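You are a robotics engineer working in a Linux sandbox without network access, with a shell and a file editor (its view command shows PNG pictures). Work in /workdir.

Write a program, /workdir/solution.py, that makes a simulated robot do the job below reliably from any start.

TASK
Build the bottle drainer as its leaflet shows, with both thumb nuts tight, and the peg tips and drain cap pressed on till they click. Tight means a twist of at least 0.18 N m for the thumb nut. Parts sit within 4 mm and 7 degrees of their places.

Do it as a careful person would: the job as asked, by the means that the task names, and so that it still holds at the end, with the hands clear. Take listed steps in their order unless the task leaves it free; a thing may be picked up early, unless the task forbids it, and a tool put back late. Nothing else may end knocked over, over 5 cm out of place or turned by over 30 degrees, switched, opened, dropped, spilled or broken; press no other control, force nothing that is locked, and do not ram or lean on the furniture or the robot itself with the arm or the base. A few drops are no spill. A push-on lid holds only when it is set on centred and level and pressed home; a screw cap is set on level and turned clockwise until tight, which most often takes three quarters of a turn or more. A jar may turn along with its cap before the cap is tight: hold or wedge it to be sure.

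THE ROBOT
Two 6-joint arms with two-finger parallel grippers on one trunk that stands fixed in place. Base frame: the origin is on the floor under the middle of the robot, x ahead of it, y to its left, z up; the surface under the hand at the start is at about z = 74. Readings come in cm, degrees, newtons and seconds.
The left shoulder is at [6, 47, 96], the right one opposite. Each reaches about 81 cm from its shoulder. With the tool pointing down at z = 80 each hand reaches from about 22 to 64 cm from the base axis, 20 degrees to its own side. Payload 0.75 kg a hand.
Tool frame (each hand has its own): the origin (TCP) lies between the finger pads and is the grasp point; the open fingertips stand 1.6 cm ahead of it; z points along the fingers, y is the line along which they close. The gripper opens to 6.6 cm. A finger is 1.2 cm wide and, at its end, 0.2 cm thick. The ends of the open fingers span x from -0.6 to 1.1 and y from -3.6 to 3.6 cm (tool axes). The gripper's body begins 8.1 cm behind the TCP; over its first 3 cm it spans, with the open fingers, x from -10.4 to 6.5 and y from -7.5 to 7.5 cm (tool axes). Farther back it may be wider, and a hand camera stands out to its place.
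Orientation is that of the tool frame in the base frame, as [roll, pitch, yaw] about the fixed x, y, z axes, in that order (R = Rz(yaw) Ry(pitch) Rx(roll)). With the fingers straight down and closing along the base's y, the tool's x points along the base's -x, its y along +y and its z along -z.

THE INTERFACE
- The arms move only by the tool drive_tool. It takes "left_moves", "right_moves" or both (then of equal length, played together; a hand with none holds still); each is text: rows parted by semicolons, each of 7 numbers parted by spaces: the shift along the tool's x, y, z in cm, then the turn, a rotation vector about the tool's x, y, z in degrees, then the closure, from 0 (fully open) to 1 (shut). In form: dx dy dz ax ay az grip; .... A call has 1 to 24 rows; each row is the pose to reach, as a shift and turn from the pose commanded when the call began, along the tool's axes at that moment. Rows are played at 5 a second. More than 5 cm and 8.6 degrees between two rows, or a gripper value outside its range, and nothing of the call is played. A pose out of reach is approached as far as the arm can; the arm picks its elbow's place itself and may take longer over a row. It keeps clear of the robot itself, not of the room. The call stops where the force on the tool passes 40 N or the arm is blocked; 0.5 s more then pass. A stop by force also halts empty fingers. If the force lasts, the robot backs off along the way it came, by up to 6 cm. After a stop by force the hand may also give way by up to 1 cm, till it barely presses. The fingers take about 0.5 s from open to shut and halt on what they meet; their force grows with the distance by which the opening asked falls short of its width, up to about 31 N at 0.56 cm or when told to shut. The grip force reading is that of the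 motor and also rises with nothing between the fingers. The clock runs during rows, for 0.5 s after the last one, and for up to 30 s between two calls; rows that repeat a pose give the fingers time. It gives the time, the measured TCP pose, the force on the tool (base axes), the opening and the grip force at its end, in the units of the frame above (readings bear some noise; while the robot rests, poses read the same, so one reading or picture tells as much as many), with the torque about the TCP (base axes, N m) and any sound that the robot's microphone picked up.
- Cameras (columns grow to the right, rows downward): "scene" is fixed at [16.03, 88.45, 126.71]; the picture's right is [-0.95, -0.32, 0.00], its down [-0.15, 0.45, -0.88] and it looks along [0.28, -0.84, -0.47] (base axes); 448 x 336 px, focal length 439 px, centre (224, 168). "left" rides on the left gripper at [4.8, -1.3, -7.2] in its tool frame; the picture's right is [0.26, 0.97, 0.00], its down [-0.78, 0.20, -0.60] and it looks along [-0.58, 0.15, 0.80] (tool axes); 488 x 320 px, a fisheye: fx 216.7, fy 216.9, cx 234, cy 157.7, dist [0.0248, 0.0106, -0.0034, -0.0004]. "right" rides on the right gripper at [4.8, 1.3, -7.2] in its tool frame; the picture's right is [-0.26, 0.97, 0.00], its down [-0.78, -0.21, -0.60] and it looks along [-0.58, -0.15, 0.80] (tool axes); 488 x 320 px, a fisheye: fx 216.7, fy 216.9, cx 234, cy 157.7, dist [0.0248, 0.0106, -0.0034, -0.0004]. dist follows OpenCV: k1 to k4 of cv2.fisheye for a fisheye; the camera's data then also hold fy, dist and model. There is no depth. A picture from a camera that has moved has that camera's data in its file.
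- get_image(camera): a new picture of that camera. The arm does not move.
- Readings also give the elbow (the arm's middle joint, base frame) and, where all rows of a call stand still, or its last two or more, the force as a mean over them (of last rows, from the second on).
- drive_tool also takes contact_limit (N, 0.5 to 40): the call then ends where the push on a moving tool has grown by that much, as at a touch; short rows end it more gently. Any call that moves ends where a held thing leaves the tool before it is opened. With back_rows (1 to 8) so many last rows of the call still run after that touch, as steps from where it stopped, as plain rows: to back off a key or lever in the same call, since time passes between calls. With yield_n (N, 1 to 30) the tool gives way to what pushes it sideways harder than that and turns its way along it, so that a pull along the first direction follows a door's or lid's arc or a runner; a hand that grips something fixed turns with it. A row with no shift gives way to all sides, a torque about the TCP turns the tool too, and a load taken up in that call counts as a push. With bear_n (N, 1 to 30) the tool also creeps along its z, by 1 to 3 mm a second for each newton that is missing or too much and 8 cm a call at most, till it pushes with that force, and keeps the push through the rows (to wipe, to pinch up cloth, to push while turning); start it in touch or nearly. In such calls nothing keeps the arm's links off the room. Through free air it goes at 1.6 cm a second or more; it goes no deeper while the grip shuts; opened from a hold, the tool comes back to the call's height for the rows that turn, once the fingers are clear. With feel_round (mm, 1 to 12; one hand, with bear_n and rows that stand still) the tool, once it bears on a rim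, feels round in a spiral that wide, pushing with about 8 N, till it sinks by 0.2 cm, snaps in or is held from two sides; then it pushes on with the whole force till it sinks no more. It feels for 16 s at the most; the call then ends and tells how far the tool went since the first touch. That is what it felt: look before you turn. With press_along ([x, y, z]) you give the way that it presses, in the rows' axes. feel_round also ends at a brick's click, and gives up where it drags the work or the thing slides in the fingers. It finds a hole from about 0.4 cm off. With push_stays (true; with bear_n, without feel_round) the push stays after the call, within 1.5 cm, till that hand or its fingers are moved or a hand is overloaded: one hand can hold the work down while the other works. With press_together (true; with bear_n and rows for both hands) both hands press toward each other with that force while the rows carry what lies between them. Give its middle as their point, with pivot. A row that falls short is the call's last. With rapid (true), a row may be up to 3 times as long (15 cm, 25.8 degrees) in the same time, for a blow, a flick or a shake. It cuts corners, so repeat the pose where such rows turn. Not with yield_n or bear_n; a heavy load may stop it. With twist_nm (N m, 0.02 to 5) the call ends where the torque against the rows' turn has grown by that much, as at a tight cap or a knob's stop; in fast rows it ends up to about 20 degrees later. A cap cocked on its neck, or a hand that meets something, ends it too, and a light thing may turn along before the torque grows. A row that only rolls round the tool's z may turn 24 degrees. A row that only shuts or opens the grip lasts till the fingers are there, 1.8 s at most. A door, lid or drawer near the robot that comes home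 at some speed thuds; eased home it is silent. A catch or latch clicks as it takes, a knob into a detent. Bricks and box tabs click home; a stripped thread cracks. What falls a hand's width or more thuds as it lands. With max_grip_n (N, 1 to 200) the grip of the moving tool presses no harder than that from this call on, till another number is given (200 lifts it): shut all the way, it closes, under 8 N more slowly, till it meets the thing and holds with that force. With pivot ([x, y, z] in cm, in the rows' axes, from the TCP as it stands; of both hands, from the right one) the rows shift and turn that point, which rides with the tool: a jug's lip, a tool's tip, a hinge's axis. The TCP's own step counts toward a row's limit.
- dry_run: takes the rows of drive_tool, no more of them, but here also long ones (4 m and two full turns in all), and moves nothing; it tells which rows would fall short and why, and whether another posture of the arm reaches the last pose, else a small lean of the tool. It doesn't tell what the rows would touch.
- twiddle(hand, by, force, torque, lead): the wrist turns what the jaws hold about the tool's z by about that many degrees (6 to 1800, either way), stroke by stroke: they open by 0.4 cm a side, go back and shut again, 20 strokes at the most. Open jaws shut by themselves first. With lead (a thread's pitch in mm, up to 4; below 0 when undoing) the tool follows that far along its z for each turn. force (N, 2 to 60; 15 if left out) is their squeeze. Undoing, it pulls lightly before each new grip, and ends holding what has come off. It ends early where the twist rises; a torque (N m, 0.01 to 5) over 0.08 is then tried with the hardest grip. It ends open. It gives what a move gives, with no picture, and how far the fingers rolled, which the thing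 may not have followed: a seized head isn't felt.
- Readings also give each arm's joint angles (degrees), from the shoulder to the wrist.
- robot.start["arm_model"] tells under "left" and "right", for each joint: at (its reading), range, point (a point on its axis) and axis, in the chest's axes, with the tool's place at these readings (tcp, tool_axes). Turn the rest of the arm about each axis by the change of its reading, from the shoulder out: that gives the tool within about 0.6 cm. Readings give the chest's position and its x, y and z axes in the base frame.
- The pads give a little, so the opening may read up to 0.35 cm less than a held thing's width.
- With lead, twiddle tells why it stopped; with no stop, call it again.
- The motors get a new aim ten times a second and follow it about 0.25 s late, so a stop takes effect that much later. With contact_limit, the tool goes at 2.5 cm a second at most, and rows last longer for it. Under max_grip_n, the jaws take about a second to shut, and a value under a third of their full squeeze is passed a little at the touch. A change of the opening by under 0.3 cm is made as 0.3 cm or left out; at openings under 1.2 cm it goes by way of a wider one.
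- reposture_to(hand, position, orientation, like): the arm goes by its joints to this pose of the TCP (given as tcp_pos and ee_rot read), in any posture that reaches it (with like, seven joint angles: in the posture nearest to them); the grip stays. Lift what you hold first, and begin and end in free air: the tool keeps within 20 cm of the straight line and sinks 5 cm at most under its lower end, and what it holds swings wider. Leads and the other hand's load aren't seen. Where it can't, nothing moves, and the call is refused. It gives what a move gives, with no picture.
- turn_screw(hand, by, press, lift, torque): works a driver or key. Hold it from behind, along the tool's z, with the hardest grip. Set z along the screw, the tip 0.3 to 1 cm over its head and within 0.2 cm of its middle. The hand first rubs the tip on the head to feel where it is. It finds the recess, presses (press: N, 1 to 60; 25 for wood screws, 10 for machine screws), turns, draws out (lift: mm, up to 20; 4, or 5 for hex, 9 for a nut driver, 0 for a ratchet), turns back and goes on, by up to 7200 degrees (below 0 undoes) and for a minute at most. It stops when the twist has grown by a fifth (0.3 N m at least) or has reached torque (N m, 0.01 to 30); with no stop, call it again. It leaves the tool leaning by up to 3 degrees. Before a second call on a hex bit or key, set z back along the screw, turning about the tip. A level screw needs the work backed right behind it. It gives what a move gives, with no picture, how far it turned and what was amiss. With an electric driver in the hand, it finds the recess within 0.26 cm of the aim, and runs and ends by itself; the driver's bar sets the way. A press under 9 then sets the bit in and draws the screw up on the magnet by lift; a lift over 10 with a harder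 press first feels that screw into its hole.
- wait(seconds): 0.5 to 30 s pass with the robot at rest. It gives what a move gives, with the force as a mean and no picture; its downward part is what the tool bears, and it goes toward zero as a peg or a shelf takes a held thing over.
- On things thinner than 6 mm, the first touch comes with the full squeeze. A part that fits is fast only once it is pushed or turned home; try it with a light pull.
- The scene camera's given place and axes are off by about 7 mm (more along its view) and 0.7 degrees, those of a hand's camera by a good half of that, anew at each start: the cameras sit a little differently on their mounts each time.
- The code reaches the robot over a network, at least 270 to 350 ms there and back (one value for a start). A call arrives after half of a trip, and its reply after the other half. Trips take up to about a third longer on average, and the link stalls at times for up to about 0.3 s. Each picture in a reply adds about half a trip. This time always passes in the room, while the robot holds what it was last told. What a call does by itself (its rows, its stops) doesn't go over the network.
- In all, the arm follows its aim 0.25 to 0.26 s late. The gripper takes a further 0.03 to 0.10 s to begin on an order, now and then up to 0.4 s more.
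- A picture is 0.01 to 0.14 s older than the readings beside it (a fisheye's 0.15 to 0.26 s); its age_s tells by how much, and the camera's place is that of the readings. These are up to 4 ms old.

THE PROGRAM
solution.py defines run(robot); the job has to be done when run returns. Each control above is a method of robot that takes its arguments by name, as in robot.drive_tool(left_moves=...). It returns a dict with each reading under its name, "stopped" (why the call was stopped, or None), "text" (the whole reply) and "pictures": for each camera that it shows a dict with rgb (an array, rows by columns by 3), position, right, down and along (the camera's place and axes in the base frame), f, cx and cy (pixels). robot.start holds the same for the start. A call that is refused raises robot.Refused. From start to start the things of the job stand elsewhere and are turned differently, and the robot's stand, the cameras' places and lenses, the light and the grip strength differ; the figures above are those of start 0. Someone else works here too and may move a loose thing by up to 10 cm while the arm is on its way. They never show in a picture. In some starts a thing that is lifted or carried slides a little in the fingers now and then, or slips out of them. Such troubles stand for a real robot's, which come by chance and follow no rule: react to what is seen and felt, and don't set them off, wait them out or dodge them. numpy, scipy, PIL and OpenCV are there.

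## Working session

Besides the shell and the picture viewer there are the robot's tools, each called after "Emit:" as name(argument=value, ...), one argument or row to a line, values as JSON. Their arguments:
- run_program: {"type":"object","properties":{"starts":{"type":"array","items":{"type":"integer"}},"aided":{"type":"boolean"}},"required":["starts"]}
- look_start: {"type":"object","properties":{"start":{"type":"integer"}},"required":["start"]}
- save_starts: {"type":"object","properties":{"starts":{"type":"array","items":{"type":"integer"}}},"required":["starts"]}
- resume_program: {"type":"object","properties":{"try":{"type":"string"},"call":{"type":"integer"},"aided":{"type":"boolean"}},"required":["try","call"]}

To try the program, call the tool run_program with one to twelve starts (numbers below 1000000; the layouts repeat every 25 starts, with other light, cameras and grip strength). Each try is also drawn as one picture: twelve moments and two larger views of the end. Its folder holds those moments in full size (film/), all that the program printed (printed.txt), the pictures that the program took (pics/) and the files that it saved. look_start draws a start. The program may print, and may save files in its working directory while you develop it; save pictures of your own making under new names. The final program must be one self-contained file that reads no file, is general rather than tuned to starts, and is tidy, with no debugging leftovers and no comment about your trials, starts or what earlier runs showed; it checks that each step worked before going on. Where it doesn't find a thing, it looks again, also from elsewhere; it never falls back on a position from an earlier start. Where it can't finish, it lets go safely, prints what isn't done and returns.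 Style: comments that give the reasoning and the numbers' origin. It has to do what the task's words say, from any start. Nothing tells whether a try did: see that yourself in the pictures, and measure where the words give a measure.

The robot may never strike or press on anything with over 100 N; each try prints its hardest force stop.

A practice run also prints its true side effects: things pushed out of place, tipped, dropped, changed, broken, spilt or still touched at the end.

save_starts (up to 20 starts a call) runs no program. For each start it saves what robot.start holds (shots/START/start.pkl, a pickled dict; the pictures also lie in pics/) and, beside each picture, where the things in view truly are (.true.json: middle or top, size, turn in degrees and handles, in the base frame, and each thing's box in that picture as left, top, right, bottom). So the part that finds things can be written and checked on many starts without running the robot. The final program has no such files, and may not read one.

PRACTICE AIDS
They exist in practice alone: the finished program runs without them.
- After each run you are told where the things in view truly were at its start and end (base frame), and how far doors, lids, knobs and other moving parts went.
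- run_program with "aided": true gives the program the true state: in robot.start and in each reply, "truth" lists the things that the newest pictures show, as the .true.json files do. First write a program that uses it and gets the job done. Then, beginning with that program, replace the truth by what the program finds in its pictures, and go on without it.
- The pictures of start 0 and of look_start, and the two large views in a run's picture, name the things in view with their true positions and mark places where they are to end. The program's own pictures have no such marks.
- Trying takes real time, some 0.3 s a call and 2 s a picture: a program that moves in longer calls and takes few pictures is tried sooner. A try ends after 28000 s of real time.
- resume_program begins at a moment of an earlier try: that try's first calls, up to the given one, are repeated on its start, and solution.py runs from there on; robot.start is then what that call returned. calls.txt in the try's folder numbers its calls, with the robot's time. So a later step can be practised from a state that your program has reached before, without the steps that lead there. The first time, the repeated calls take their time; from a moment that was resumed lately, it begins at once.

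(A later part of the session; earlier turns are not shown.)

```bash
cd /workdir && cat src/a_geom.py src/b_arm.py
```

```text
from collections import namedtuple
from functools import lru_cache, partial
from itertools import product

import cv2
import numpy as np
from scipy import ndimage
from scipy.spatial.transform import Rotation

TABLE = 74.0  # from the robot's description; the calibration makes this plane the table
EX, EY, EZ = np.eye(3)
inv = np.linalg.inv


class Failed(Exception):
    """A step did not work; the caller may try it another way."""


# ---------------------------------------------------------------- geometry
# Lengths are in cm, angles in degrees. A pose is a 4 x 4 matrix; most helpers also take stacks of them.

def norm(v):
    return np.sqrt(np.einsum('...i,...i', v, v))


def unit(v):
    return v / (norm(v)[..., None] + 1e-12)


def wrap(angle, period=360):
    return (angle + period / 2) % period - period / 2


def heading(v):
    return np.degrees(np.arctan2(v[..., 1], v[..., 0]))


def between(a, b):
    return np.degrees(np.arccos(np.clip((unit(a) * unit(b)).sum(-1), -1, 1)))


def shift(*v):
    """The pose that only shifts, by one vector or by its three components."""
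    v = np.asarray(v[0], float) if len(v) == 1 else np.stack(np.broadcast_arrays(*v), -1)
    T = np.tile(np.eye(4), v.shape[:-1] + (1, 1))
    T[..., :3, 3] = v
    return T


def turn(axis, angle):
    """The pose that only turns, about 'x', 'y' or 'z'."""
    i, j = {'x': (1, 2), 'y': (2, 0), 'z': (0, 1)}[axis]
    c, s = np.cos(np.radians(angle)), np.sin(np.radians(angle))
    T = np.tile(np.eye(4), np.shape(angle) + (1, 1))
    T[..., i, i], T[..., i, j], T[..., j, i], T[..., j, j] = c, -s, s, c
    return T


def pose(v):
    """The pose for six numbers: a shift and a rotation vector."""
    v = np.asarray(v, float)
    T = shift(v[..., :3])
    T[..., :3, :3] = Rotation.from_rotvec(np.radians(v[..., 3:]).reshape(-1, 3)).as_matrix().reshape(
        v.shape[:-1] + (3, 3))
    return T


def six(T):
    """The six numbers of a pose."""
    w = Rotation.from_matrix(T[..., :3, :3].reshape(-1, 3, 3)).as_rotvec(degrees=True)
    return np.concatenate([T[..., :3, 3], w.reshape(T.shape[:-2] + (3,))], -1)


def apply(T, points):
    """Points (n x 3) carried by a pose, or by each pose of a stack."""
    points = np.asarray(points, float)
    if points.ndim == 1:
        return T[..., :3, :3] @ points + T[..., :3, 3]
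    return points @ np.swapaxes(T[..., :3, :3], -1, -2) + T[..., None, :3, 3]


def flat(x, y, yaw=0, height=0):
    """An upright pose on or over the table."""
    return shift(x, y, TABLE + height) @ turn('z', yaw)


def righted(direction, point):
    """The least turn about a point that makes a direction point up."""
    return shift(point) @ pose(np.r_[0, 0, 0, between(direction, EZ) * unit(np.cross(direction, EZ))]) @ shift(-point)


def erect(T):
    """The turn that stands a slightly leaning part upright about the middle of a rack's hole, 1 cm over its foot."""
    return righted(T[:3, 2] if T[2, 2] > 0.93 else EZ, apply(T, EZ))


def attitude(tilt, azimuth, roll):
    """The tool leaning from straight down towards an azimuth; without roll its camera is on the near side."""
    return turn('z', azimuth) @ turn('y', 180 - tilt) @ turn('z', roll)


def grid(*axes):
    """All combinations of the given values, one array for each axis."""
    return [a.ravel() for a in np.meshgrid(*axes, indexing='ij')]
# ---------------------------------------------------------------- the arms
# Link lengths and joint ranges are those of robot.start["arm_model"], the ranges less a margin. The elbow
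# keeps away from the stretched arm (11 degrees) and the wrist from the straight one, where it would spin.
UPPER_ARM, FOREARM, HAND_LENGTH = np.array([5.955, 0, 30.0]), 30.0, 19.97
JOINT_LOW, JOINT_HIGH = np.array([-100, -60, 33, -168, 11, -170]), np.array([100, 69, 150, 168, 122, 170])
OPENING = 6.6
# A joint at rest is off its command by a sag, per unit of load(), and by its friction against the way it
# last went; beyond the motor the link bends a little more. All three were measured on these arms (degrees).
SAG = np.array([0, 1.3, 0.42, 0.3, 0.3, 0])
FRICTION = np.array([0.14, 1.08, 0.38, 0.1, 0.22, 0.2])
FLEX = np.array([0, 0.1, 0.45, 0.2, 0, 0])
STIFFNESS = np.array([370, 370, 370, 300, 300, 100])  # N cm for each degree off the command, from pushes on the table
LEVERS = np.array([1.1, 1.1, 0.7, 0.4, 0.45, 0.25])  # about the cm that a degree of each joint moves the hand


def span(a, b):
    return norm((a - b) * LEVERS)


def spaced(path, rows):
    """One set of angles for each row along a path, given how many rows each of its stretches should take."""
    rows = np.r_[0, np.cumsum(rows + 1e-6)]
    at = np.linspace(0, rows[-1], int(rows[-1]) + 2)[1:]
    return np.stack([np.interp(at, rows, angles) for angles in path.T], -1)


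def links(q):
    """Elbow, wrist and tool poses from the shoulder, for joint angles q."""
    q = np.moveaxis(np.asarray(q, float), -1, 0)
    elbow = turn('z', q[0]) @ turn('y', q[1]) @ shift(UPPER_ARM)
    wrist = elbow @ turn('y', q[2]) @ shift(FOREARM * EZ) @ turn('z', q[3])
    return elbow, wrist, wrist @ turn('y', q[4]) @ turn('z', q[5]) @ shift(HAND_LENGTH * EZ)


def joints(T):
    """Joint angles (elbow up, wrist bent forward) for a tool pose from the shoulder; stretched if too far."""
    w = T[..., :3, 3] - HAND_LENGTH * T[..., :3, 2]
    upper, crook = norm(UPPER_ARM), np.arctan2(UPPER_ARM[0], UPPER_ARM[2])
    bend = np.arccos(np.clip((norm(w) ** 2 - upper ** 2 - FOREARM ** 2) / (2 * upper * FOREARM), -1, 0.975))
    lift = (np.arctan2(norm(w[..., :2]), w[..., 2])
            - np.arctan2(FOREARM * np.sin(bend), upper + FOREARM * np.cos(bend)))
    W = turn('y', -np.degrees(lift + bend)) @ turn('z', -heading(w)) @ T
    return np.degrees(np.stack([
        np.arctan2(w[..., 1], w[..., 0]), lift - crook, bend + crook, np.arctan2(W[..., 1, 2], W[..., 0, 2]),
        np.arccos(np.clip(W[..., 2, 2], -1, 1)), np.arctan2(W[..., 2, 1], -W[..., 2, 0])], -1))


def load(q):
    """The share of its greatest weight torque that each joint bears, with the mass at the links' middles."""
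    elbow, wrist, tool = links(q)
    e, w = elbow[..., :3, 3], wrist[..., :3, 3]
    hand = 8 * tool[..., :3, 2]

    def torque(lever, axis):
        return (np.cross(lever, -EZ) * axis).sum(-1)

    none = np.zeros(e.shape[:-1])
    return np.stack([none, torque(0.87 * e + 1.35 * w + hand, elbow[..., :3, 1]) / 80,
                     torque(1.35 * (w - e) + hand, elbow[..., :3, 1]) / 40,
                     torque(hand, wrist[..., :3, 2]) / 8, torque(hand, wrist[..., :3, 1]) / 8, none], -1)


@lru_cache
def hand(sign, width):
    """The hand's shape and the balls that fill it, as the other hand's camera shows it; the body has 0.6 cm to spare."""
    fingers = [block(half, (outer - inner) / 2, low, high, shift(0, side * (width + inner + outer) / 2, 0))
               for side in (-1, 1)
               for low, high, half, inner, outer in ((0.6, 1.7, 0.9, 0, 0.55), (-0.7, 0.6, 1.3, 0, 1.2),
                                                     (-2.5, -0.7, 1.9, 0.1, 1.9), (-5, -2.5, 2.8, 0.3, 2.7),
                                                     (-8, -5, 3.1, 0.4, 3.1))]
    solid = Solid(fingers + [block(2.7, 8.6, -11.4, -7.4), block(2.6, 1.6, -10, -6.8, shift(5.1, -1.3 * sign, 0)),
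                             block(5.5, 3.5, -15, -9.5, shift(-7.3, 0, 0)), rod(4, -24, -10)])
    return solid, solid.balls(0.25)


class Arm:
    """One arm. Joint angles are the motors'; tool() and solve() turn them into true poses and back."""

    def __init__(self, robot, side):
        self.robot, self.side = robot, side
        self.sign = s = 1 if side == 'left' else -1
        self.shoulder = np.array([6, 47 * s, 96.0])
        self.signs = np.array([-s, 1, 1, -s, 1, -s])  # the left arm reads three joints the other way round
        # The camera's mount as described; errors are six joint offsets, then the mount's and the shoulder's.
        self.mount = shift(4.8, -1.3 * s, -7.2)
        self.mount[:3, :3] = Rotation.from_matrix(
            [[0.256 * s, -0.776, -0.577], [0.967, 0.206 * s, 0.153 * s], [0, -0.597, 0.802]]).as_matrix()
        self.errors = np.zeros(18)
        self.gains = np.ones(3)  # the camera's white balance
        self.view = None  # a picture with the fingers open, which tells what the camera can see
        self.closure = 0.0
        self.clicks = 0
        self.held = self.grasp = self.leg = None  # the thing in the hand, its pose there, and the plan it was taken by
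        self.read(robot.start)
        self.aim = None  # the commanded angles; unknown at the start and after a stop
        self.goal = self.q  # the angles that the command is meant to bring about
        self.way = np.zeros(6)

    def read(self, reply):
        self.reply = reply
        T = shift(np.array(reply[self.side + '_tcp_pos']) - self.shoulder)
        T[:3, :3] = Rotation.from_euler('xyz', reply[self.side + '_ee_rot'], degrees=True).as_matrix()
        self.q = joints(T)  # finer than the joint readings, which are rounded to 0.1 degrees
        self.width = reply[self.side + '_width']

    def tool(self, q=None, errors=None):
        q = self.q if q is None else q
        e = self.errors if errors is None else errors
        return shift(self.shoulder) @ pose(e[..., 12:]) @ links(q + e[..., :6] + FLEX * load(q))[2]

    def eye(self, errors=None):
        """The camera's pose in the tool frame."""
        return self.mount @ pose((self.errors if errors is None else errors)[..., 6:12])

    def solve(self, T):
        q = joints(inv(shift(self.shoulder) @ pose(self.errors[12:])) @ T) - self.errors[:6]
        return q - FLEX * load(q)

    def slack(self, q):
        """How far the nearest joint is from the end of its range; below zero the pose is out of reach.

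        So is a pose with the hand, as the motors read it, within 1.3 cm of the trunk: the robot does not go there.
        """
        balls = hand(self.sign, OPENING)[1]
        balls = balls[balls[:, 3] > 1.5]
        gap = TRUNK.distance(apply(links(q)[2], balls[:, :3]) + self.shoulder, 4.0, balls[:, 3]).min(-1)
        return np.minimum(np.minimum(q - JOINT_LOW, JOINT_HIGH - q).min(-1), 20 * (gap - 1.3))

    def balls(self, q, width, kind=None, grasp=None):
        """Centres and radii of balls over hand, forearm and a held part, for a stack of angles."""
        elbow, wrist, tool = shift(self.shoulder) @ pose(self.errors[12:]) @ links(q + self.errors[:6] + FLEX * load(q))
        own = hand(self.sign, round(min(width, OPENING), 1))[1]
        centres = [apply(tool, own[:, :3]), np.linspace(elbow[:, :3, 3], wrist[:, :3, 3], 7, axis=1)]
        radii = [own[:, 3], np.full(7, 5.0)]
        if kind is not None:
            centres.append(apply(tool @ grasp, kind.balls[:, :3]))
            radii.append(kind.balls[:, 3])
        return np.concatenate(centres, 1), np.concatenate(radii)

    def pieces(self, q=None):
        """Hand and forearm as pieces of a solid."""
        q = self.q if q is None else q
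        _, wrist, tool = links(q + self.errors[:6])
        T = self.tool(q)
        return (hand(self.sign, round(self.width, 1))[0].at(T) + [rod(4.5, -FOREARM - 4, 3, T @ inv(tool) @ wrist)])

    def reposture(self, q):
        """Command angles outright, which makes the command known again."""
        T = links(q)[2]
        self.read(self.robot.reposture_to(
            hand=self.side, position=(T[:3, 3] + self.shoulder).tolist(),
            orientation=Rotation.from_matrix(T[:3, :3]).as_euler('xyz', degrees=True).tolist(),
            like=np.insert(q * self.signs, 2, 0).tolist()))
        self.aim = q

    def play(self, rows, **options):
        """Play rows of six numbers; tells whether they ran to their end."""
        text = '; '.join(' '.join('%.4f' % x for x in [*row, self.closure]) for row in rows)
        self.read(self.robot.drive_tool(**{self.side + '_moves': text}, **options))
        self.clicks += any(sound in line for line in self.reply['text'].split('\n') if line.startswith('heard')
                           for sound in ('snap', 'click'))
        short = self.reply['stopped'] or 'out of reach' in self.reply['text']
        if short:
            self.aim, self.goal = None, self.q
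        return not short

    def send(self, aims, **options):
        """Play commanded angles as rows, with rows put in between where a step is too long for one."""
        if self.aim is None:
            self.reposture(self.q - SAG * load(self.q))
        rows = [self.aim]
        for aim in aims:
            T = links(np.linspace(rows[-1], aim, 9))[2]
            step = six(inv(T[:-1]) @ T[1:]) * 8
            count = int(max(norm(step[:, :3]).max() / 4.8, norm(step[:, 3:]).max() / 8.3)) + 1
            rows += list(np.linspace(rows[-1], aim, count + 1)[1:])
        for part in np.array_split(rows[1:], (len(rows) - 2) // 24 + 1):
            if not self.play(six(inv(links(self.aim)[2]) @ links(part)[2]), **options):
                return False
            self.aim = part[-1]
        return True

    def lead(self, path):
        """The commands that make the joints follow a path: ahead of it by their sag and friction."""
        aims = []
        for q, sag in zip(path, SAG * load(np.array(path))):
            # A joint's lead swings over within 0.1 degrees of travel, so that a resting joint is left alone.
            self.way = np.clip(self.way + (q - self.goal) / 0.05, -1, 1)
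            aims.append(q - sag + FRICTION * self.way)
            self.goal = q
        return aims

    def follow(self, path, rest=0):
        """Move along joint angles and rest for some rows.

        A joint that keeps its lead creeps on by 0.06 cm a second, so a longer rest ends with the lead taken off.
        """
        aims = self.lead(list(path) + [path[-1]] * rest)
        if rest > 1:
            self.way = np.zeros(6)
            aims += self.lead(path[-1:])
        if not self.send(aims):
            raise Failed('the %s arm was stopped: %s' % (self.side, self.reply['stopped'] or 'out of reach'))

    def glide(self, path, rest=0):
        """Follow joint angles at an even, low speed of the joints: a hurried arm strays by a cm and more."""
        path = np.array([self.goal, *path])
        self.follow(spaced(path, span(path[1:], path[:-1]) / 2.05), rest)

    def line(self, goal, step, start=None):
        """Joint angles along the straight line to a tool pose, step cm (or four times as many degrees) apart."""
        start = self.tool(self.goal) if start is None else start
        whole = six(inv(start) @ goal)
        count = int(max(norm(whole[:3]), norm(whole[3:]) / 4) / step) + 1
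        return self.solve(start @ pose(np.linspace(0, 1, count + 1)[1:, None] * whole))

    def slide(self, goal, step=1.0, rest=0):
        self.follow(self.line(goal, step), rest)

    def creep(self, goal, step, point=(0, 0, 0)):
        """Slide on in free air, allowing for how far a point of the tool is now off where it should be."""
        miss = apply(self.tool(self.goal), point) - apply(self.tool(), point)
        self.slide(shift(np.clip(miss * (0.6, 0.6, 1), -0.5, 0.5)) @ goal, step, rest=1)  # sideways, part of it is jitter

    def jaws(self, width, rows=2):
        """Open or shut the fingers where the hand stands, or with no rows as it next moves."""
        self.closure = float(np.clip(1 - width / OPENING, 0, 1))
        if rows:
            self.play(np.zeros((rows, 6)))

    def grip(self, kind, width):
        """Shut the fingers on a thing of known width; the pads make it read about 0.1 cm less."""
        self.jaws(0)
        if abs(self.width - width + 0.1) > 0.3:
            raise Failed('the %s was not gripped' % kind.name)

    def strain(self, point, force):
        """The offsets of the command with which the joints put just this force on a point.

        A command that merely lay deeper would push sideways as hard as down, since the arm is not equally
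        stiff in all directions.
        """
        T = self.tool(self.q + np.eye(6) * 0.01) @ inv(self.tool())
        return (apply(T, point) - point) @ force / np.radians(0.01) / STIFFNESS

    def work(self, start, end):
        """The work (N m) of a small move between two sets of angles, against the force and torque now read."""
        a, b = links([start, end])[2]
        force, torque = (self.reply[self.side + name] for name in ('_wrist_force', '_wrist_torque'))
        return -((b - a)[:3, 3] @ force / 100 + np.radians(six(b @ inv(a))[3:]) @ torque)

    def part(self):
        """The pose of the part in the hand."""
        return self.tool() @ self.grasp
```

```bash
cd /workdir && cat src/c_base.py src/d_shapes.py src/e_parts.py
```

```text
# ---------------------------------------------------------------- pictures

def balanced(rgb, gains):
    return np.ascontiguousarray(np.minimum(np.rint(rgb * np.float32(gains / gains.min())), 255), np.uint8)


class Picture:
    """A picture from a hand's fisheye camera, with the camera's pose as well as it is known."""

    def __init__(self, arm):
        data = arm.robot.get_image(camera=arm.side)['pictures'][arm.side]
        self.arm, self.q, self.width = arm, arm.q, arm.width
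        self.rgb = balanced(data['rgb'], arm.gains)
        self.focal = np.array([data['f'], data.get('fy', data['f'])])
        self.centre = np.array([data['cx'], data['cy']])
        self.lens = np.r_[data['dist'][::-1], 1]
        self.camera = arm.tool() @ arm.eye()
        self.free = None  # which pixels show the room
        self.other_arm = self.other_q = None  # the other arm's shape and angles at the time
        self.sighting, self.share = None, 0  # the base as fitted in this picture, and the share of its edges met

    def project(self, points):
        """Pixels for points in the camera's frame."""
        off = norm(points[..., :2]) + 1e-12
        angle = np.minimum(np.arctan2(off, points[..., 2]), 1.6)
        return self.centre + self.focal * points[..., :2] * (angle * np.polyval(self.lens, angle ** 2) / off)[..., None]

    def pixels(self, points):
        return self.project(apply(inv(self.camera), points))

    def rays(self, pixels):
        """Unit directions in the camera's frame."""
        v = (pixels - self.centre) / self.focal
        angles = np.linspace(0, 1.6, 400)
        angle = np.interp(norm(v), angles * np.polyval(self.lens, angles ** 2), angles)[..., None]
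        return np.concatenate([unit(v) * np.sin(angle), np.cos(angle)], -1)

    def brightness(self, blur):
        """Log brightness, so that an edge counts alike in light and shade; blue counts little, as the mat is blue."""
        return cv2.GaussianBlur(np.log(self.rgb.astype(np.float32) @ np.float32([0.45, 0.45, 0.1]) + 25), (0, 0), blur)


def sample(image, pixels):
    """An image's values at pixels of any array shape; zero outside."""
    flat_pixels = pixels.reshape(-1, 2).astype(np.float32)
    count = len(flat_pixels)
    padded = np.resize(flat_pixels, (count // 1024 + 1, 1024, 2))  # remap takes only short rows
    values = cv2.remap(image, padded, None, cv2.INTER_LINEAR)
    return values.reshape((-1,) + image.shape[2:])[:count].reshape(pixels.shape[:-1] + image.shape[2:])


# ---------------------------------------------------------------- the base
# Its frame lies on the table under its middle: x towards the box's end, y towards the posts' side. The
# sizes were measured in close pictures. For each kind of socket: places, top, outer and inner half size.
HOOP_SOCKETS = [(-13.48 + 3.393 * k, y) for k in range(4) for y in (1.25, -6.24)], 2.64, 0.72, 0.28
PEG_SOCKETS = [(x, y) for y in (0.5, -5.99) for x in (1.19, 6.18)], 3.44, 1.075, 0.585
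SPOUT = [(12.17, -7.19)], 2.55, 0.68, 0.32
POST_SOCKETS = [(-11.98, 7.39), (11.98, 7.39)], 4.3, (1.14, 1.14), (0.6, 0.6)
SEAT = [(12.165, -0.505)], 2.265, (3.06, 4.06), (2.65, 3.65)
RIM = [(0, 0)], 1.775, (16, 10), (15.525, 9.525)
FLOOR = 1.0  # of the tray and of every socket


def base_edges():
    """Points on the edges of the base's top faces: place, direction, and the way to the bright top face."""
    edges = []
    for places, top, outer, inner in (HOOP_SOCKETS, PEG_SOCKETS, POST_SOCKETS, SEAT, RIM):
        for x, y in places:
            for size, side in ((outer, -1), (inner, 1)):
                if np.isscalar(size):
                    frames = turn('z', np.linspace(0, 360, int(15 * outer), endpoint=False)) @ shift(size * EX)
                else:
                    frames = np.concatenate([
                        turn('z', 90 * k) @ shift(out, np.linspace(0.3 - half, half - 0.3, int(2.4 * half) + 2), 0)
                        for k, (out, half) in enumerate([size, size[::-1]] * 2)])
                edges.append(np.stack([frames[:, :3, 3] + (x, y, top), frames[:, :3, 1], side * frames[:, :3, 0]], 1))
    return np.concatenate(edges)


BASE_EDGES = base_edges()


def project_edges(picture, T, edges):
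    """Pixels, directions and normals of edge points whose frame lies at T from the camera."""
    at = picture.project(apply(T, edges[:, 0]))
    along = unit(picture.project(apply(T, edges[:, 0] + 0.01 * edges[:, 1])) - at)
    across = picture.project(apply(T, edges[:, 0] + 0.01 * edges[:, 2])) - at
    normal = along[:, ::-1] * (-1, 1)
    return at, along, normal * np.sign((normal * across).sum(1))[:, None]


def slopes(image, at, along, normal, reach):
    """The image's change per pixel along each normal, every half pixel, and the offsets that go with it."""
    offsets = np.arange(-np.ceil(reach) - 1, np.ceil(reach) + 1.1, 0.5)
    line = at[:, None] + offsets[:, None] * normal[:, None]
    profile = sum(sample(image, line + k * along[:, None]) for k in (-1, 0, 1)) / 3
    return profile[:, 2:] - profile[:, :-2], offsets[1:-1]


def peaks(slope, offsets):
    """Each slope where it is a peak, else zero, and its offset refined by a parabola."""
    a, b, c = slope[:, :-2], slope[:, 1:-1], slope[:, 2:]
    is_peak = (b >= a) & (b > c) & (b > 0)
    return b * is_peak, offsets[1:-1] + is_peak * 0.25 * (a - c) / np.minimum(a - 2 * b + c, -1e-9)


NUDGES = pose(np.eye(6) * 1e-3)


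def fit_base(picture, T, spreads, hidden=None):
    """Refine the base's pose T from the camera on its edges, sought within ever smaller spreads (pixels).

    Gives the pose, the share of edge points met (-1 if too few are in view), and the information matrix for
    a small pose before T.
    """
    eye = inv(T)[:3, 3]
    seen = sample(picture.free, picture.project(apply(T, BASE_EDGES[:, 0]))) > 0.99
    if hidden is not None:
        seen[seen] = ~hidden(BASE_EDGES[seen, 0] + 0.05 * EZ, eye)
    edges = BASE_EDGES[seen]
    if len(edges) < 100:
        return T, -1, np.zeros((6, 6))
    for spread in spreads:
        at, along, normal = project_edges(picture, T, edges)
        height, place = peaks(*slopes(picture.brightness(max(0.6, spread / 3)), at, along, normal, 2.5 * spread))
        best = np.arange(len(at)), (np.sqrt(height) * np.exp(-0.5 * (place / (1.5 * spread)) ** 2)).argmax(1)
        free = sample(picture.free, at) > 0.99
        weight, miss = free * (height[best] > 0.015) * np.minimum(height[best] / 0.08, 1), place[best]
        J = ((picture.project(apply(NUDGES @ T, edges[:, 0])) - at) * normal).sum(-1).T / 1e-3
        step = np.zeros(6)
        for _ in range(5):
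            robust = weight / (1 + ((miss - J @ step) / (0.6 * spread)) ** 2)
            information = J.T @ (J * robust[:, None])
            step = np.linalg.solve(information + np.eye(6), J.T @ (robust * miss))
        T = pose(step) @ T
    return T, (weight * (abs(miss - J @ step) < 0.8)).sum() / max(free.sum(), 100), information


def match_base(picture, T, reach, yaws, rises):
    """Likely poses of the base within reach (cm) of T, best first: its edges are matched in a plan view."""
    x, y = np.mgrid[-3 * (reach + 20):3 * (reach + 20) + 1, -3 * (reach + 20):3 * (reach + 20) + 1] / 3
    pixels = picture.project(apply(T, np.dstack([x, y, 0 * x + 2])))
    view, free = sample(picture.brightness(1), pixels), sample(picture.free, pixels) > 0.99
    slope = np.dstack([cv2.Sobel(view, -1, 0, 1), cv2.Sobel(view, -1, 1, 0)]) * free[..., None] / 8
    slope /= norm(slope)[..., None] + 0.05
    eye, matches = inv(T)[:3, 3], []
    for yaw, rise in zip(*grid(yaws, rises)):
        guess = shift(0, 0, rise) @ turn('z', yaw)
        ray = apply(guess, BASE_EDGES[:, 0]) - eye
        cell = np.rint((eye[:2] + ray[:, :2] * (2 - eye[2]) / ray[:, 2:] + 20) * 3).astype(int)
        template = np.zeros((121, 121, 2), np.float32)
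        np.add.at(template, tuple(np.clip(cell, 0, 120).T), BASE_EDGES[:, 2] @ guess[:2, :3].T)
        _, score, _, (j, i) = cv2.minMaxLoc(cv2.matchTemplate(slope, template, cv2.TM_CCORR))
        matches.append((score, T @ shift(i / 3 - reach, j / 3 - reach, 0) @ guess))
    return [guess for _, guess in sorted(matches, key=lambda match: -match[0])]


def best_base(picture, guesses, hidden=None):
    """The best fit of the base from rough guesses."""
    best = max((fit_base(picture, guess, (5, 5, 3, 3, 2, 1.5, 1), hidden) for guess in guesses), key=lambda f: f[1])
    return fit_base(picture, best[0], (2, 1, 0.8), hidden)


def seek_base(picture, T, hidden=None):
    """Fit the base through a camera that may be several cm and degrees off."""
    return best_base(picture, match_base(picture, T, 6, np.arange(-6, 7, 2), np.arange(-3, 4))[:6], hidden)


def chase_base(picture, T, hidden=None):
    """Fit the base where somebody may have pushed it, up to 10 cm from T."""
    return best_base(picture, match_base(picture, T, 12, np.arange(-45, 46, 3), [0])[:3], hidden)


def spot_base(picture):
    """Fit the base anywhere before the robot, turned any way."""
    guesses = match_base(picture, inv(picture.camera) @ flat(50, 0), 28, np.arange(0, 360, 4), [0])[:4]
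    return max((seek_base(picture, guess) for guess in guesses), key=lambda f: f[1])


# ---------------------------------------------------------------- calibration
# The hands truly lie "2 to 6 degrees" and the cameras some millimetres off their readings. Each picture of
# the base tells where the camera really was, and from these the errors of joints, mounts and shoulders follow.
ERROR_SIZES = np.repeat([4, 4, 0.45, 0.5, 0.35, 0.3], 3)
MODEL_NOISE = np.repeat([0.03, 0.1], 3)  # what this model leaves unexplained in a camera's pose


def calibrate(arms, sightings, stands):
    """Fit the arms' errors and the base's stands (x, y, yaw) to sightings: (arm, q, stand, pose, weights)."""
    which = np.array([arms.index(sighting[0]) for sighting in sightings])
    q, stand, seen, weights = map(np.array, list(zip(*sightings))[1:])
    columns = np.c_[18 * which[:, None] + np.arange(18), 36 + 3 * stand[:, None] + np.arange(3)]

    def misses(own):
        cameras = np.empty(own.shape[:-1] + (4, 4))
        for k, arm in enumerate(arms):
            if (its := which == k).any():
                cameras[:, its] = arm.tool(q[its], own[:, its, :18]) @ arm.eye(own[:, its, :18])
        miss = six(inv(cameras) @ flat(*np.moveaxis(own[..., 18:], -1, 0)) @ inv(seen))
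        return np.einsum('nij,mnj->nim', weights, miss)

    x = np.concatenate([arm.errors for arm in arms] + list(stands))
    prior = np.r_[np.tile(ERROR_SIZES, 2) ** -2.0, np.zeros(len(x) - 36)]
    for _ in range(4):
        nudged = misses(x[columns] + 1e-3 * np.eye(22, 21)[:, None])
        miss = nudged[..., -1]
        J = (nudged[..., :-1] - miss[..., None]) / 1e-3 @ np.eye(len(x))[columns]
        trust = np.ones(len(miss))
        for _ in range(8):  # a sighting that disagrees with the rest is a false fit and fades out
            trusted = (J * trust[:, None, None]).reshape(-1, len(x)).T
            step = -np.linalg.solve(trusted @ J.reshape(-1, len(x)) + np.diag(prior + 1e-6),
                                    trusted @ miss.ravel() + prior * x)
            trust = 1 / (1 + (norm(miss + J @ step) / 5) ** 2)
        x = x + step
        if abs(step).max() < 0.2:
            break
    arms[0].errors, arms[1].errors, stands[:] = x[:18], x[18:36], list(x[36:].reshape(-1, 3))


def sighting_weights(information):
    """Weights for a sighting; neighbouring edge points err together, so each counts as 1.5 pixels unsure."""
    covariance = inv(information / 1.5 ** 2 + 1e-2 * np.eye(6)) + np.diag(MODEL_NOISE ** 2)
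    return np.linalg.cholesky(inv(covariance)).T


def is_telling(seen, information):
    """Whether a sighting fixes the base's middle to 0.5 cm. A mere corner of the base can be fitted in many ways."""
    moves = (apply(NUDGES, seen[:3, 3]) - seen[:3, 3]) / 1e-3
    return np.linalg.norm(moves.T @ inv(sighting_weights(information))) < 0.5
# ---------------------------------------------------------------- shapes

def block(half_x, half_y, low, high, at=np.eye(4)):
    return at @ shift(0, 0, (low + high) / 2), (half_x, half_y, (high - low) / 2), False


def rod(radius, low, high, at=np.eye(4)):
    return at @ shift(0, 0, (low + high) / 2), (radius, radius, (high - low) / 2), True


class Solid:
    """A union of blocks and rods, each given by its pose, its half sizes and whether it is round."""

    def __init__(self, pieces):
        self.pieces = list(pieces)
        self.frames, self.halves, self.round = map(np.array, zip(*self.pieces))
        self.back = inv(self.frames)

    def at(self, T):
        """The pieces, moved to a pose."""
        return [(T @ frame, half, is_round) for frame, half, is_round in self.pieces]

    def balls(self, least):
        """Balls (x, y, z, radius) that fill the pieces, none with a radius under least."""
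        balls = []
        for frame, half in zip(self.frames, self.halves):
            radius = max(half.min(), least)
            spans = [np.linspace(-h, h, int(h / radius * 1.3 + 1.7)) if h > 0.25 * radius else [0] for h in half - radius]
            balls += [(*centre, radius) for centre in apply(frame, np.stack(grid(*spans), -1))]
        return np.array(balls)

    def distance(self, points, far=4.0, radii=0.0):
        """Distance of points or balls from the surface, below zero inside; anything beyond far is given as far."""
        shape, points = points.shape[:-1], points.reshape(-1, 3)
        nearest, radii = np.full(len(points), far), np.broadcast_to(radii, shape).ravel()
        x, y, low = points[:, 0].copy(), points[:, 1].copy(), points[:, 2] - radii
        for frame, back, half, is_round in zip(self.frames, self.back, self.halves, self.round):
            mid, reach = frame[:3, 3], abs(frame[:3, :3]) @ half + far
            near = np.flatnonzero(low < mid[2] + reach[2])
            near = near[np.maximum(abs(x[near] - mid[0]) - reach[0], abs(y[near] - mid[1]) - reach[1]) < radii[near]]
            if len(near):
                local = abs(apply(back, points[near]))
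                out = np.c_[norm(local[:, :2]), local[:, 2]] - half[1:] if is_round else local - half
                gap = norm(np.maximum(out, 0)) + np.minimum(out.max(1), 0) - radii[near]
                nearest[near] = np.minimum(nearest[near], gap)
        return nearest.reshape(shape)

    def hides(self, points, eye, margin=0.0):
        """Whether the solid, swollen by a margin, lies between each point and the eye."""
        start = apply(self.back, points)
        ray = apply(self.back, np.atleast_2d(eye)) - start + 1e-9
        half = self.halves[:, None] + margin
        middle, span = -start / ray, abs(half / ray)
        s, r = start[self.round, :, :2], ray[self.round, :, :2]
        closest = -(s * r).sum(-1) / (r * r).sum(-1)
        depth = half[self.round, :, 0] ** 2 - ((s + closest[..., None] * r) ** 2).sum(-1)
        middle[self.round, :, :2] = closest[..., None]
        span[self.round, :, :2] = (np.sign(depth) * np.sqrt(abs(depth)) / norm(r))[..., None]
        return (np.maximum((middle - span).max(-1), 0) < np.minimum((middle + span).min(-1), 1)).any(0)

    def edges(self, eye, step):
        """Visible edge points, step apart (place, direction, way out), and which of them lie on the outline."""
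        found = []
        for frame, back, half, is_round in zip(self.frames, self.back, self.halves, self.round):
            view = apply(back, eye)
            lines = []
            if is_round:
                ring = turn('z', np.linspace(0, 360, max(int(6.3 * half[0] / step), 8), endpoint=False))
                out, along = ring[:, :3, 0], ring[:, :3, 1]
                lines += [(half[0] * out + end * half[2] * EZ, along, out + end * EZ) for end in (-1, 1)]
                if norm(view[:2]) > half[0]:
                    graze = np.degrees(np.arccos(half[0] / norm(view[:2])))
                    for out in turn('z', heading(view) + np.array([-graze, graze]))[:, :3, 0]:
                        lines.append((half[0] * out + steps(half[2], step)[:, None] * EZ, EZ, out))
            else:
                for k, along in enumerate(np.eye(3)):
                    for a, b in zip(*grid((-1, 1), (-1, 1))):
                        out = np.roll([0, a, b], k)
                        lines.append((half * out + steps(half[k], step)[:, None] * along, along, out))
            edges = np.concatenate([np.stack(np.broadcast_arrays(*line), 1) for line in lines]) @ frame[:3, :3].T
            edges[:, 0] += frame[:3, 3]
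            found.append(edges)
        edges = np.concatenate(found)
        edges = edges[~self.hides(edges[:, 0] + 0.01 * edges[:, 2], eye)]
        sight = unit(edges[:, 0] - eye)
        beside = unit(np.cross(sight, edges[:, 1]))
        edges[:, 2] = beside * np.sign((beside * edges[:, 2]).sum(1))[:, None]
        beside = edges[:, 0] + 0.03 * edges[:, 2]
        return edges, ~self.hides(beside + 40 * unit(beside - eye), eye)


def steps(half, step):
    """Evenly spread places between -half and half, about step apart and clear of the ends."""
    count = max(round(2 * half / step), 2)
    return (np.arange(count) * 2 + 1 - count) * half / count


# A finger, in sections from its tip back: z, half its width, and its inner and outer face beyond the opening.
FINGER = np.array([[1.7, 0.7, 0, 0.3], [-2, 1.8, 0.2, 1.9], [-5.5, 3.1, 0.5, 2.8], [-8, 2.1, 0.6, 3.0]])


def free_pixels(picture):
    """1 where the picture shows the room, 0 on the camera's own fingers and outside the lens's circle."""
    free = cv2.circle(np.zeros(picture.rgb.shape[:2], np.uint8), picture.centre.astype(int), 245, 1, -1)
    for side in (-1, 1):
        corners = [(x, side * (picture.width / 2 + y), z) for z, half, *faces in FINGER
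                   for x in (-half, half) for y in faces]
        outline = cv2.convexHull(np.int32(picture.project(apply(inv(picture.arm.eye()), corners))))
        cv2.fillConvexPoly(free, outline, 0)
    return cv2.erode(free, np.ones((7, 7)), borderValue=0).astype(np.float32)
# ---------------------------------------------------------------- the parts
# Each part's frame lies in the middle of its foot, z up as it is fitted. Sizes were measured in close pictures.

class Kind:
    """A kind of thing: its colour, its shape, and the turn about z after which it looks the same (0: any)."""

    def __init__(self, name, colour, period, pieces):
        self.name, self.colour, self.period, self.solid = name, colour, period, Solid(pieces)
        self.balls = self.solid.balls(0.5)
        self.height = -self.lowest(turn('x', 180))

    def lowest(self, T):
        """The height of its lowest point at a pose."""
        rows = (T[..., None, :, :] @ self.solid.frames)[..., 2, :]
        drop = abs(rows[..., :3]) * self.solid.halves
        return (rows[..., 3] - np.where(self.solid.round, norm(drop[..., :2]) + drop[..., 2], drop.sum(-1))).min(-1)


ALONG_X = turn('y', 90)
BASE = Kind('base', None, 360, [block(16, 10, 0, FLOOR)]
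            + [rod(outer - 0.04, 0, top, shift(*xy, 0)) for places, top, outer, _ in (HOOP_SOCKETS, PEG_SOCKETS, SPOUT)
               for xy in places]
            + [block(1.1, 1.1, 0, POST_SOCKETS[1], shift(*xy, 0)) for xy in POST_SOCKETS[0]]
            + [block(0.18, outer[1 - k % 2], 0, top, shift(*places[0], 0) @ turn('z', 90 * k)
                     @ shift(outer[k % 2] - 0.22, 0, 0)) for places, top, outer, _ in (SEAT, RIM) for k in range(4)])
CAP = Kind('drain cap', 'red', 0, [rod(1.2, 0, 1.62), rod(1.08, 1.62, 1.8)])
POST = Kind('square post', 'metal', 90, [block(0.6, 0.6, 0, 15), rod(0.3, 15, 17)])
BAR = Kind('cross bar', 'green', 180, [block(12, 0.74, 0.06, 0.94)] + [rod(1.1, 0, 1, shift(x, 0, 0)) for x in (-12, 12)])
NUT = Kind('thumb nut', 'dark', 0, [rod(1.4, 0.45, 1.45), rod(0.8, 0, 0.45), rod(0.31, 1.45, 1.46)])
BOX = Kind('cutlery box', 'blue', 180, [block(2.6, 3.6, 0, 0.3)]
           + [block(0.15, 3.6, 0, 7.2, shift(x, 0, 0)) for x in (-2.45, 2.45)]
           + [block(2.6, 0.15, 0, 7.2, shift(0, y, 0)) for y in (-3.45, 3.45)])
FILLED_BOX = Solid([block(2.6, 3.6, 0, 7.2)])  # seen from many sides, the open box looks filled
DIVIDER = Kind('divider', 'orange', 180, [block(0.2, 3.2, 0, 8.2), block(0.2, 2.4, 8.2, 9)])
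HOOP = Kind('saucer hoop', 'metal', 180, [rod(0.6, -1.5, 1.5, shift(0, 0, 8.5) @ ALONG_X),
                                          rod(0.3, -2.3, 2.3, shift(0, 0, 8.5) @ ALONG_X)]
            + [rod(0.3, 0, 7.0, shift(x, 0, 0)) for x in (-3.75, 3.75)]
            + [rod(0.3, -0.45, 0.45, shift(side * 2.25, 0, 7.0) @ turn('y', side * bend) @ shift(0, 0, 1.5) @ ALONG_X)
               for side in (-1, 1) for bend in (15, 45, 75)])
PEG = Kind('bottle peg', 'green', 0, [rod(0.6, 0, 11.5), rod(0.4, 11.5, 12.9)])
TIP = Kind('peg tip', 'yellow', 0, [rod(0.95, 0, 1.87), rod(0.72, 1.87, 2.2)])
MAT = Kind('mat', 'mat', 180, [block(19, 37, -0.1, 0)])
RACK = Kind('rack', 'wood', 180, [block(5.5, 8.4, 0, 2.4)])
STAND = Kind('stand', 'wood', 180, [block(2.7, 3.2, 0, 2.4)])
TRUNK = Solid([block(15.2, 60, 0, 93)])
```

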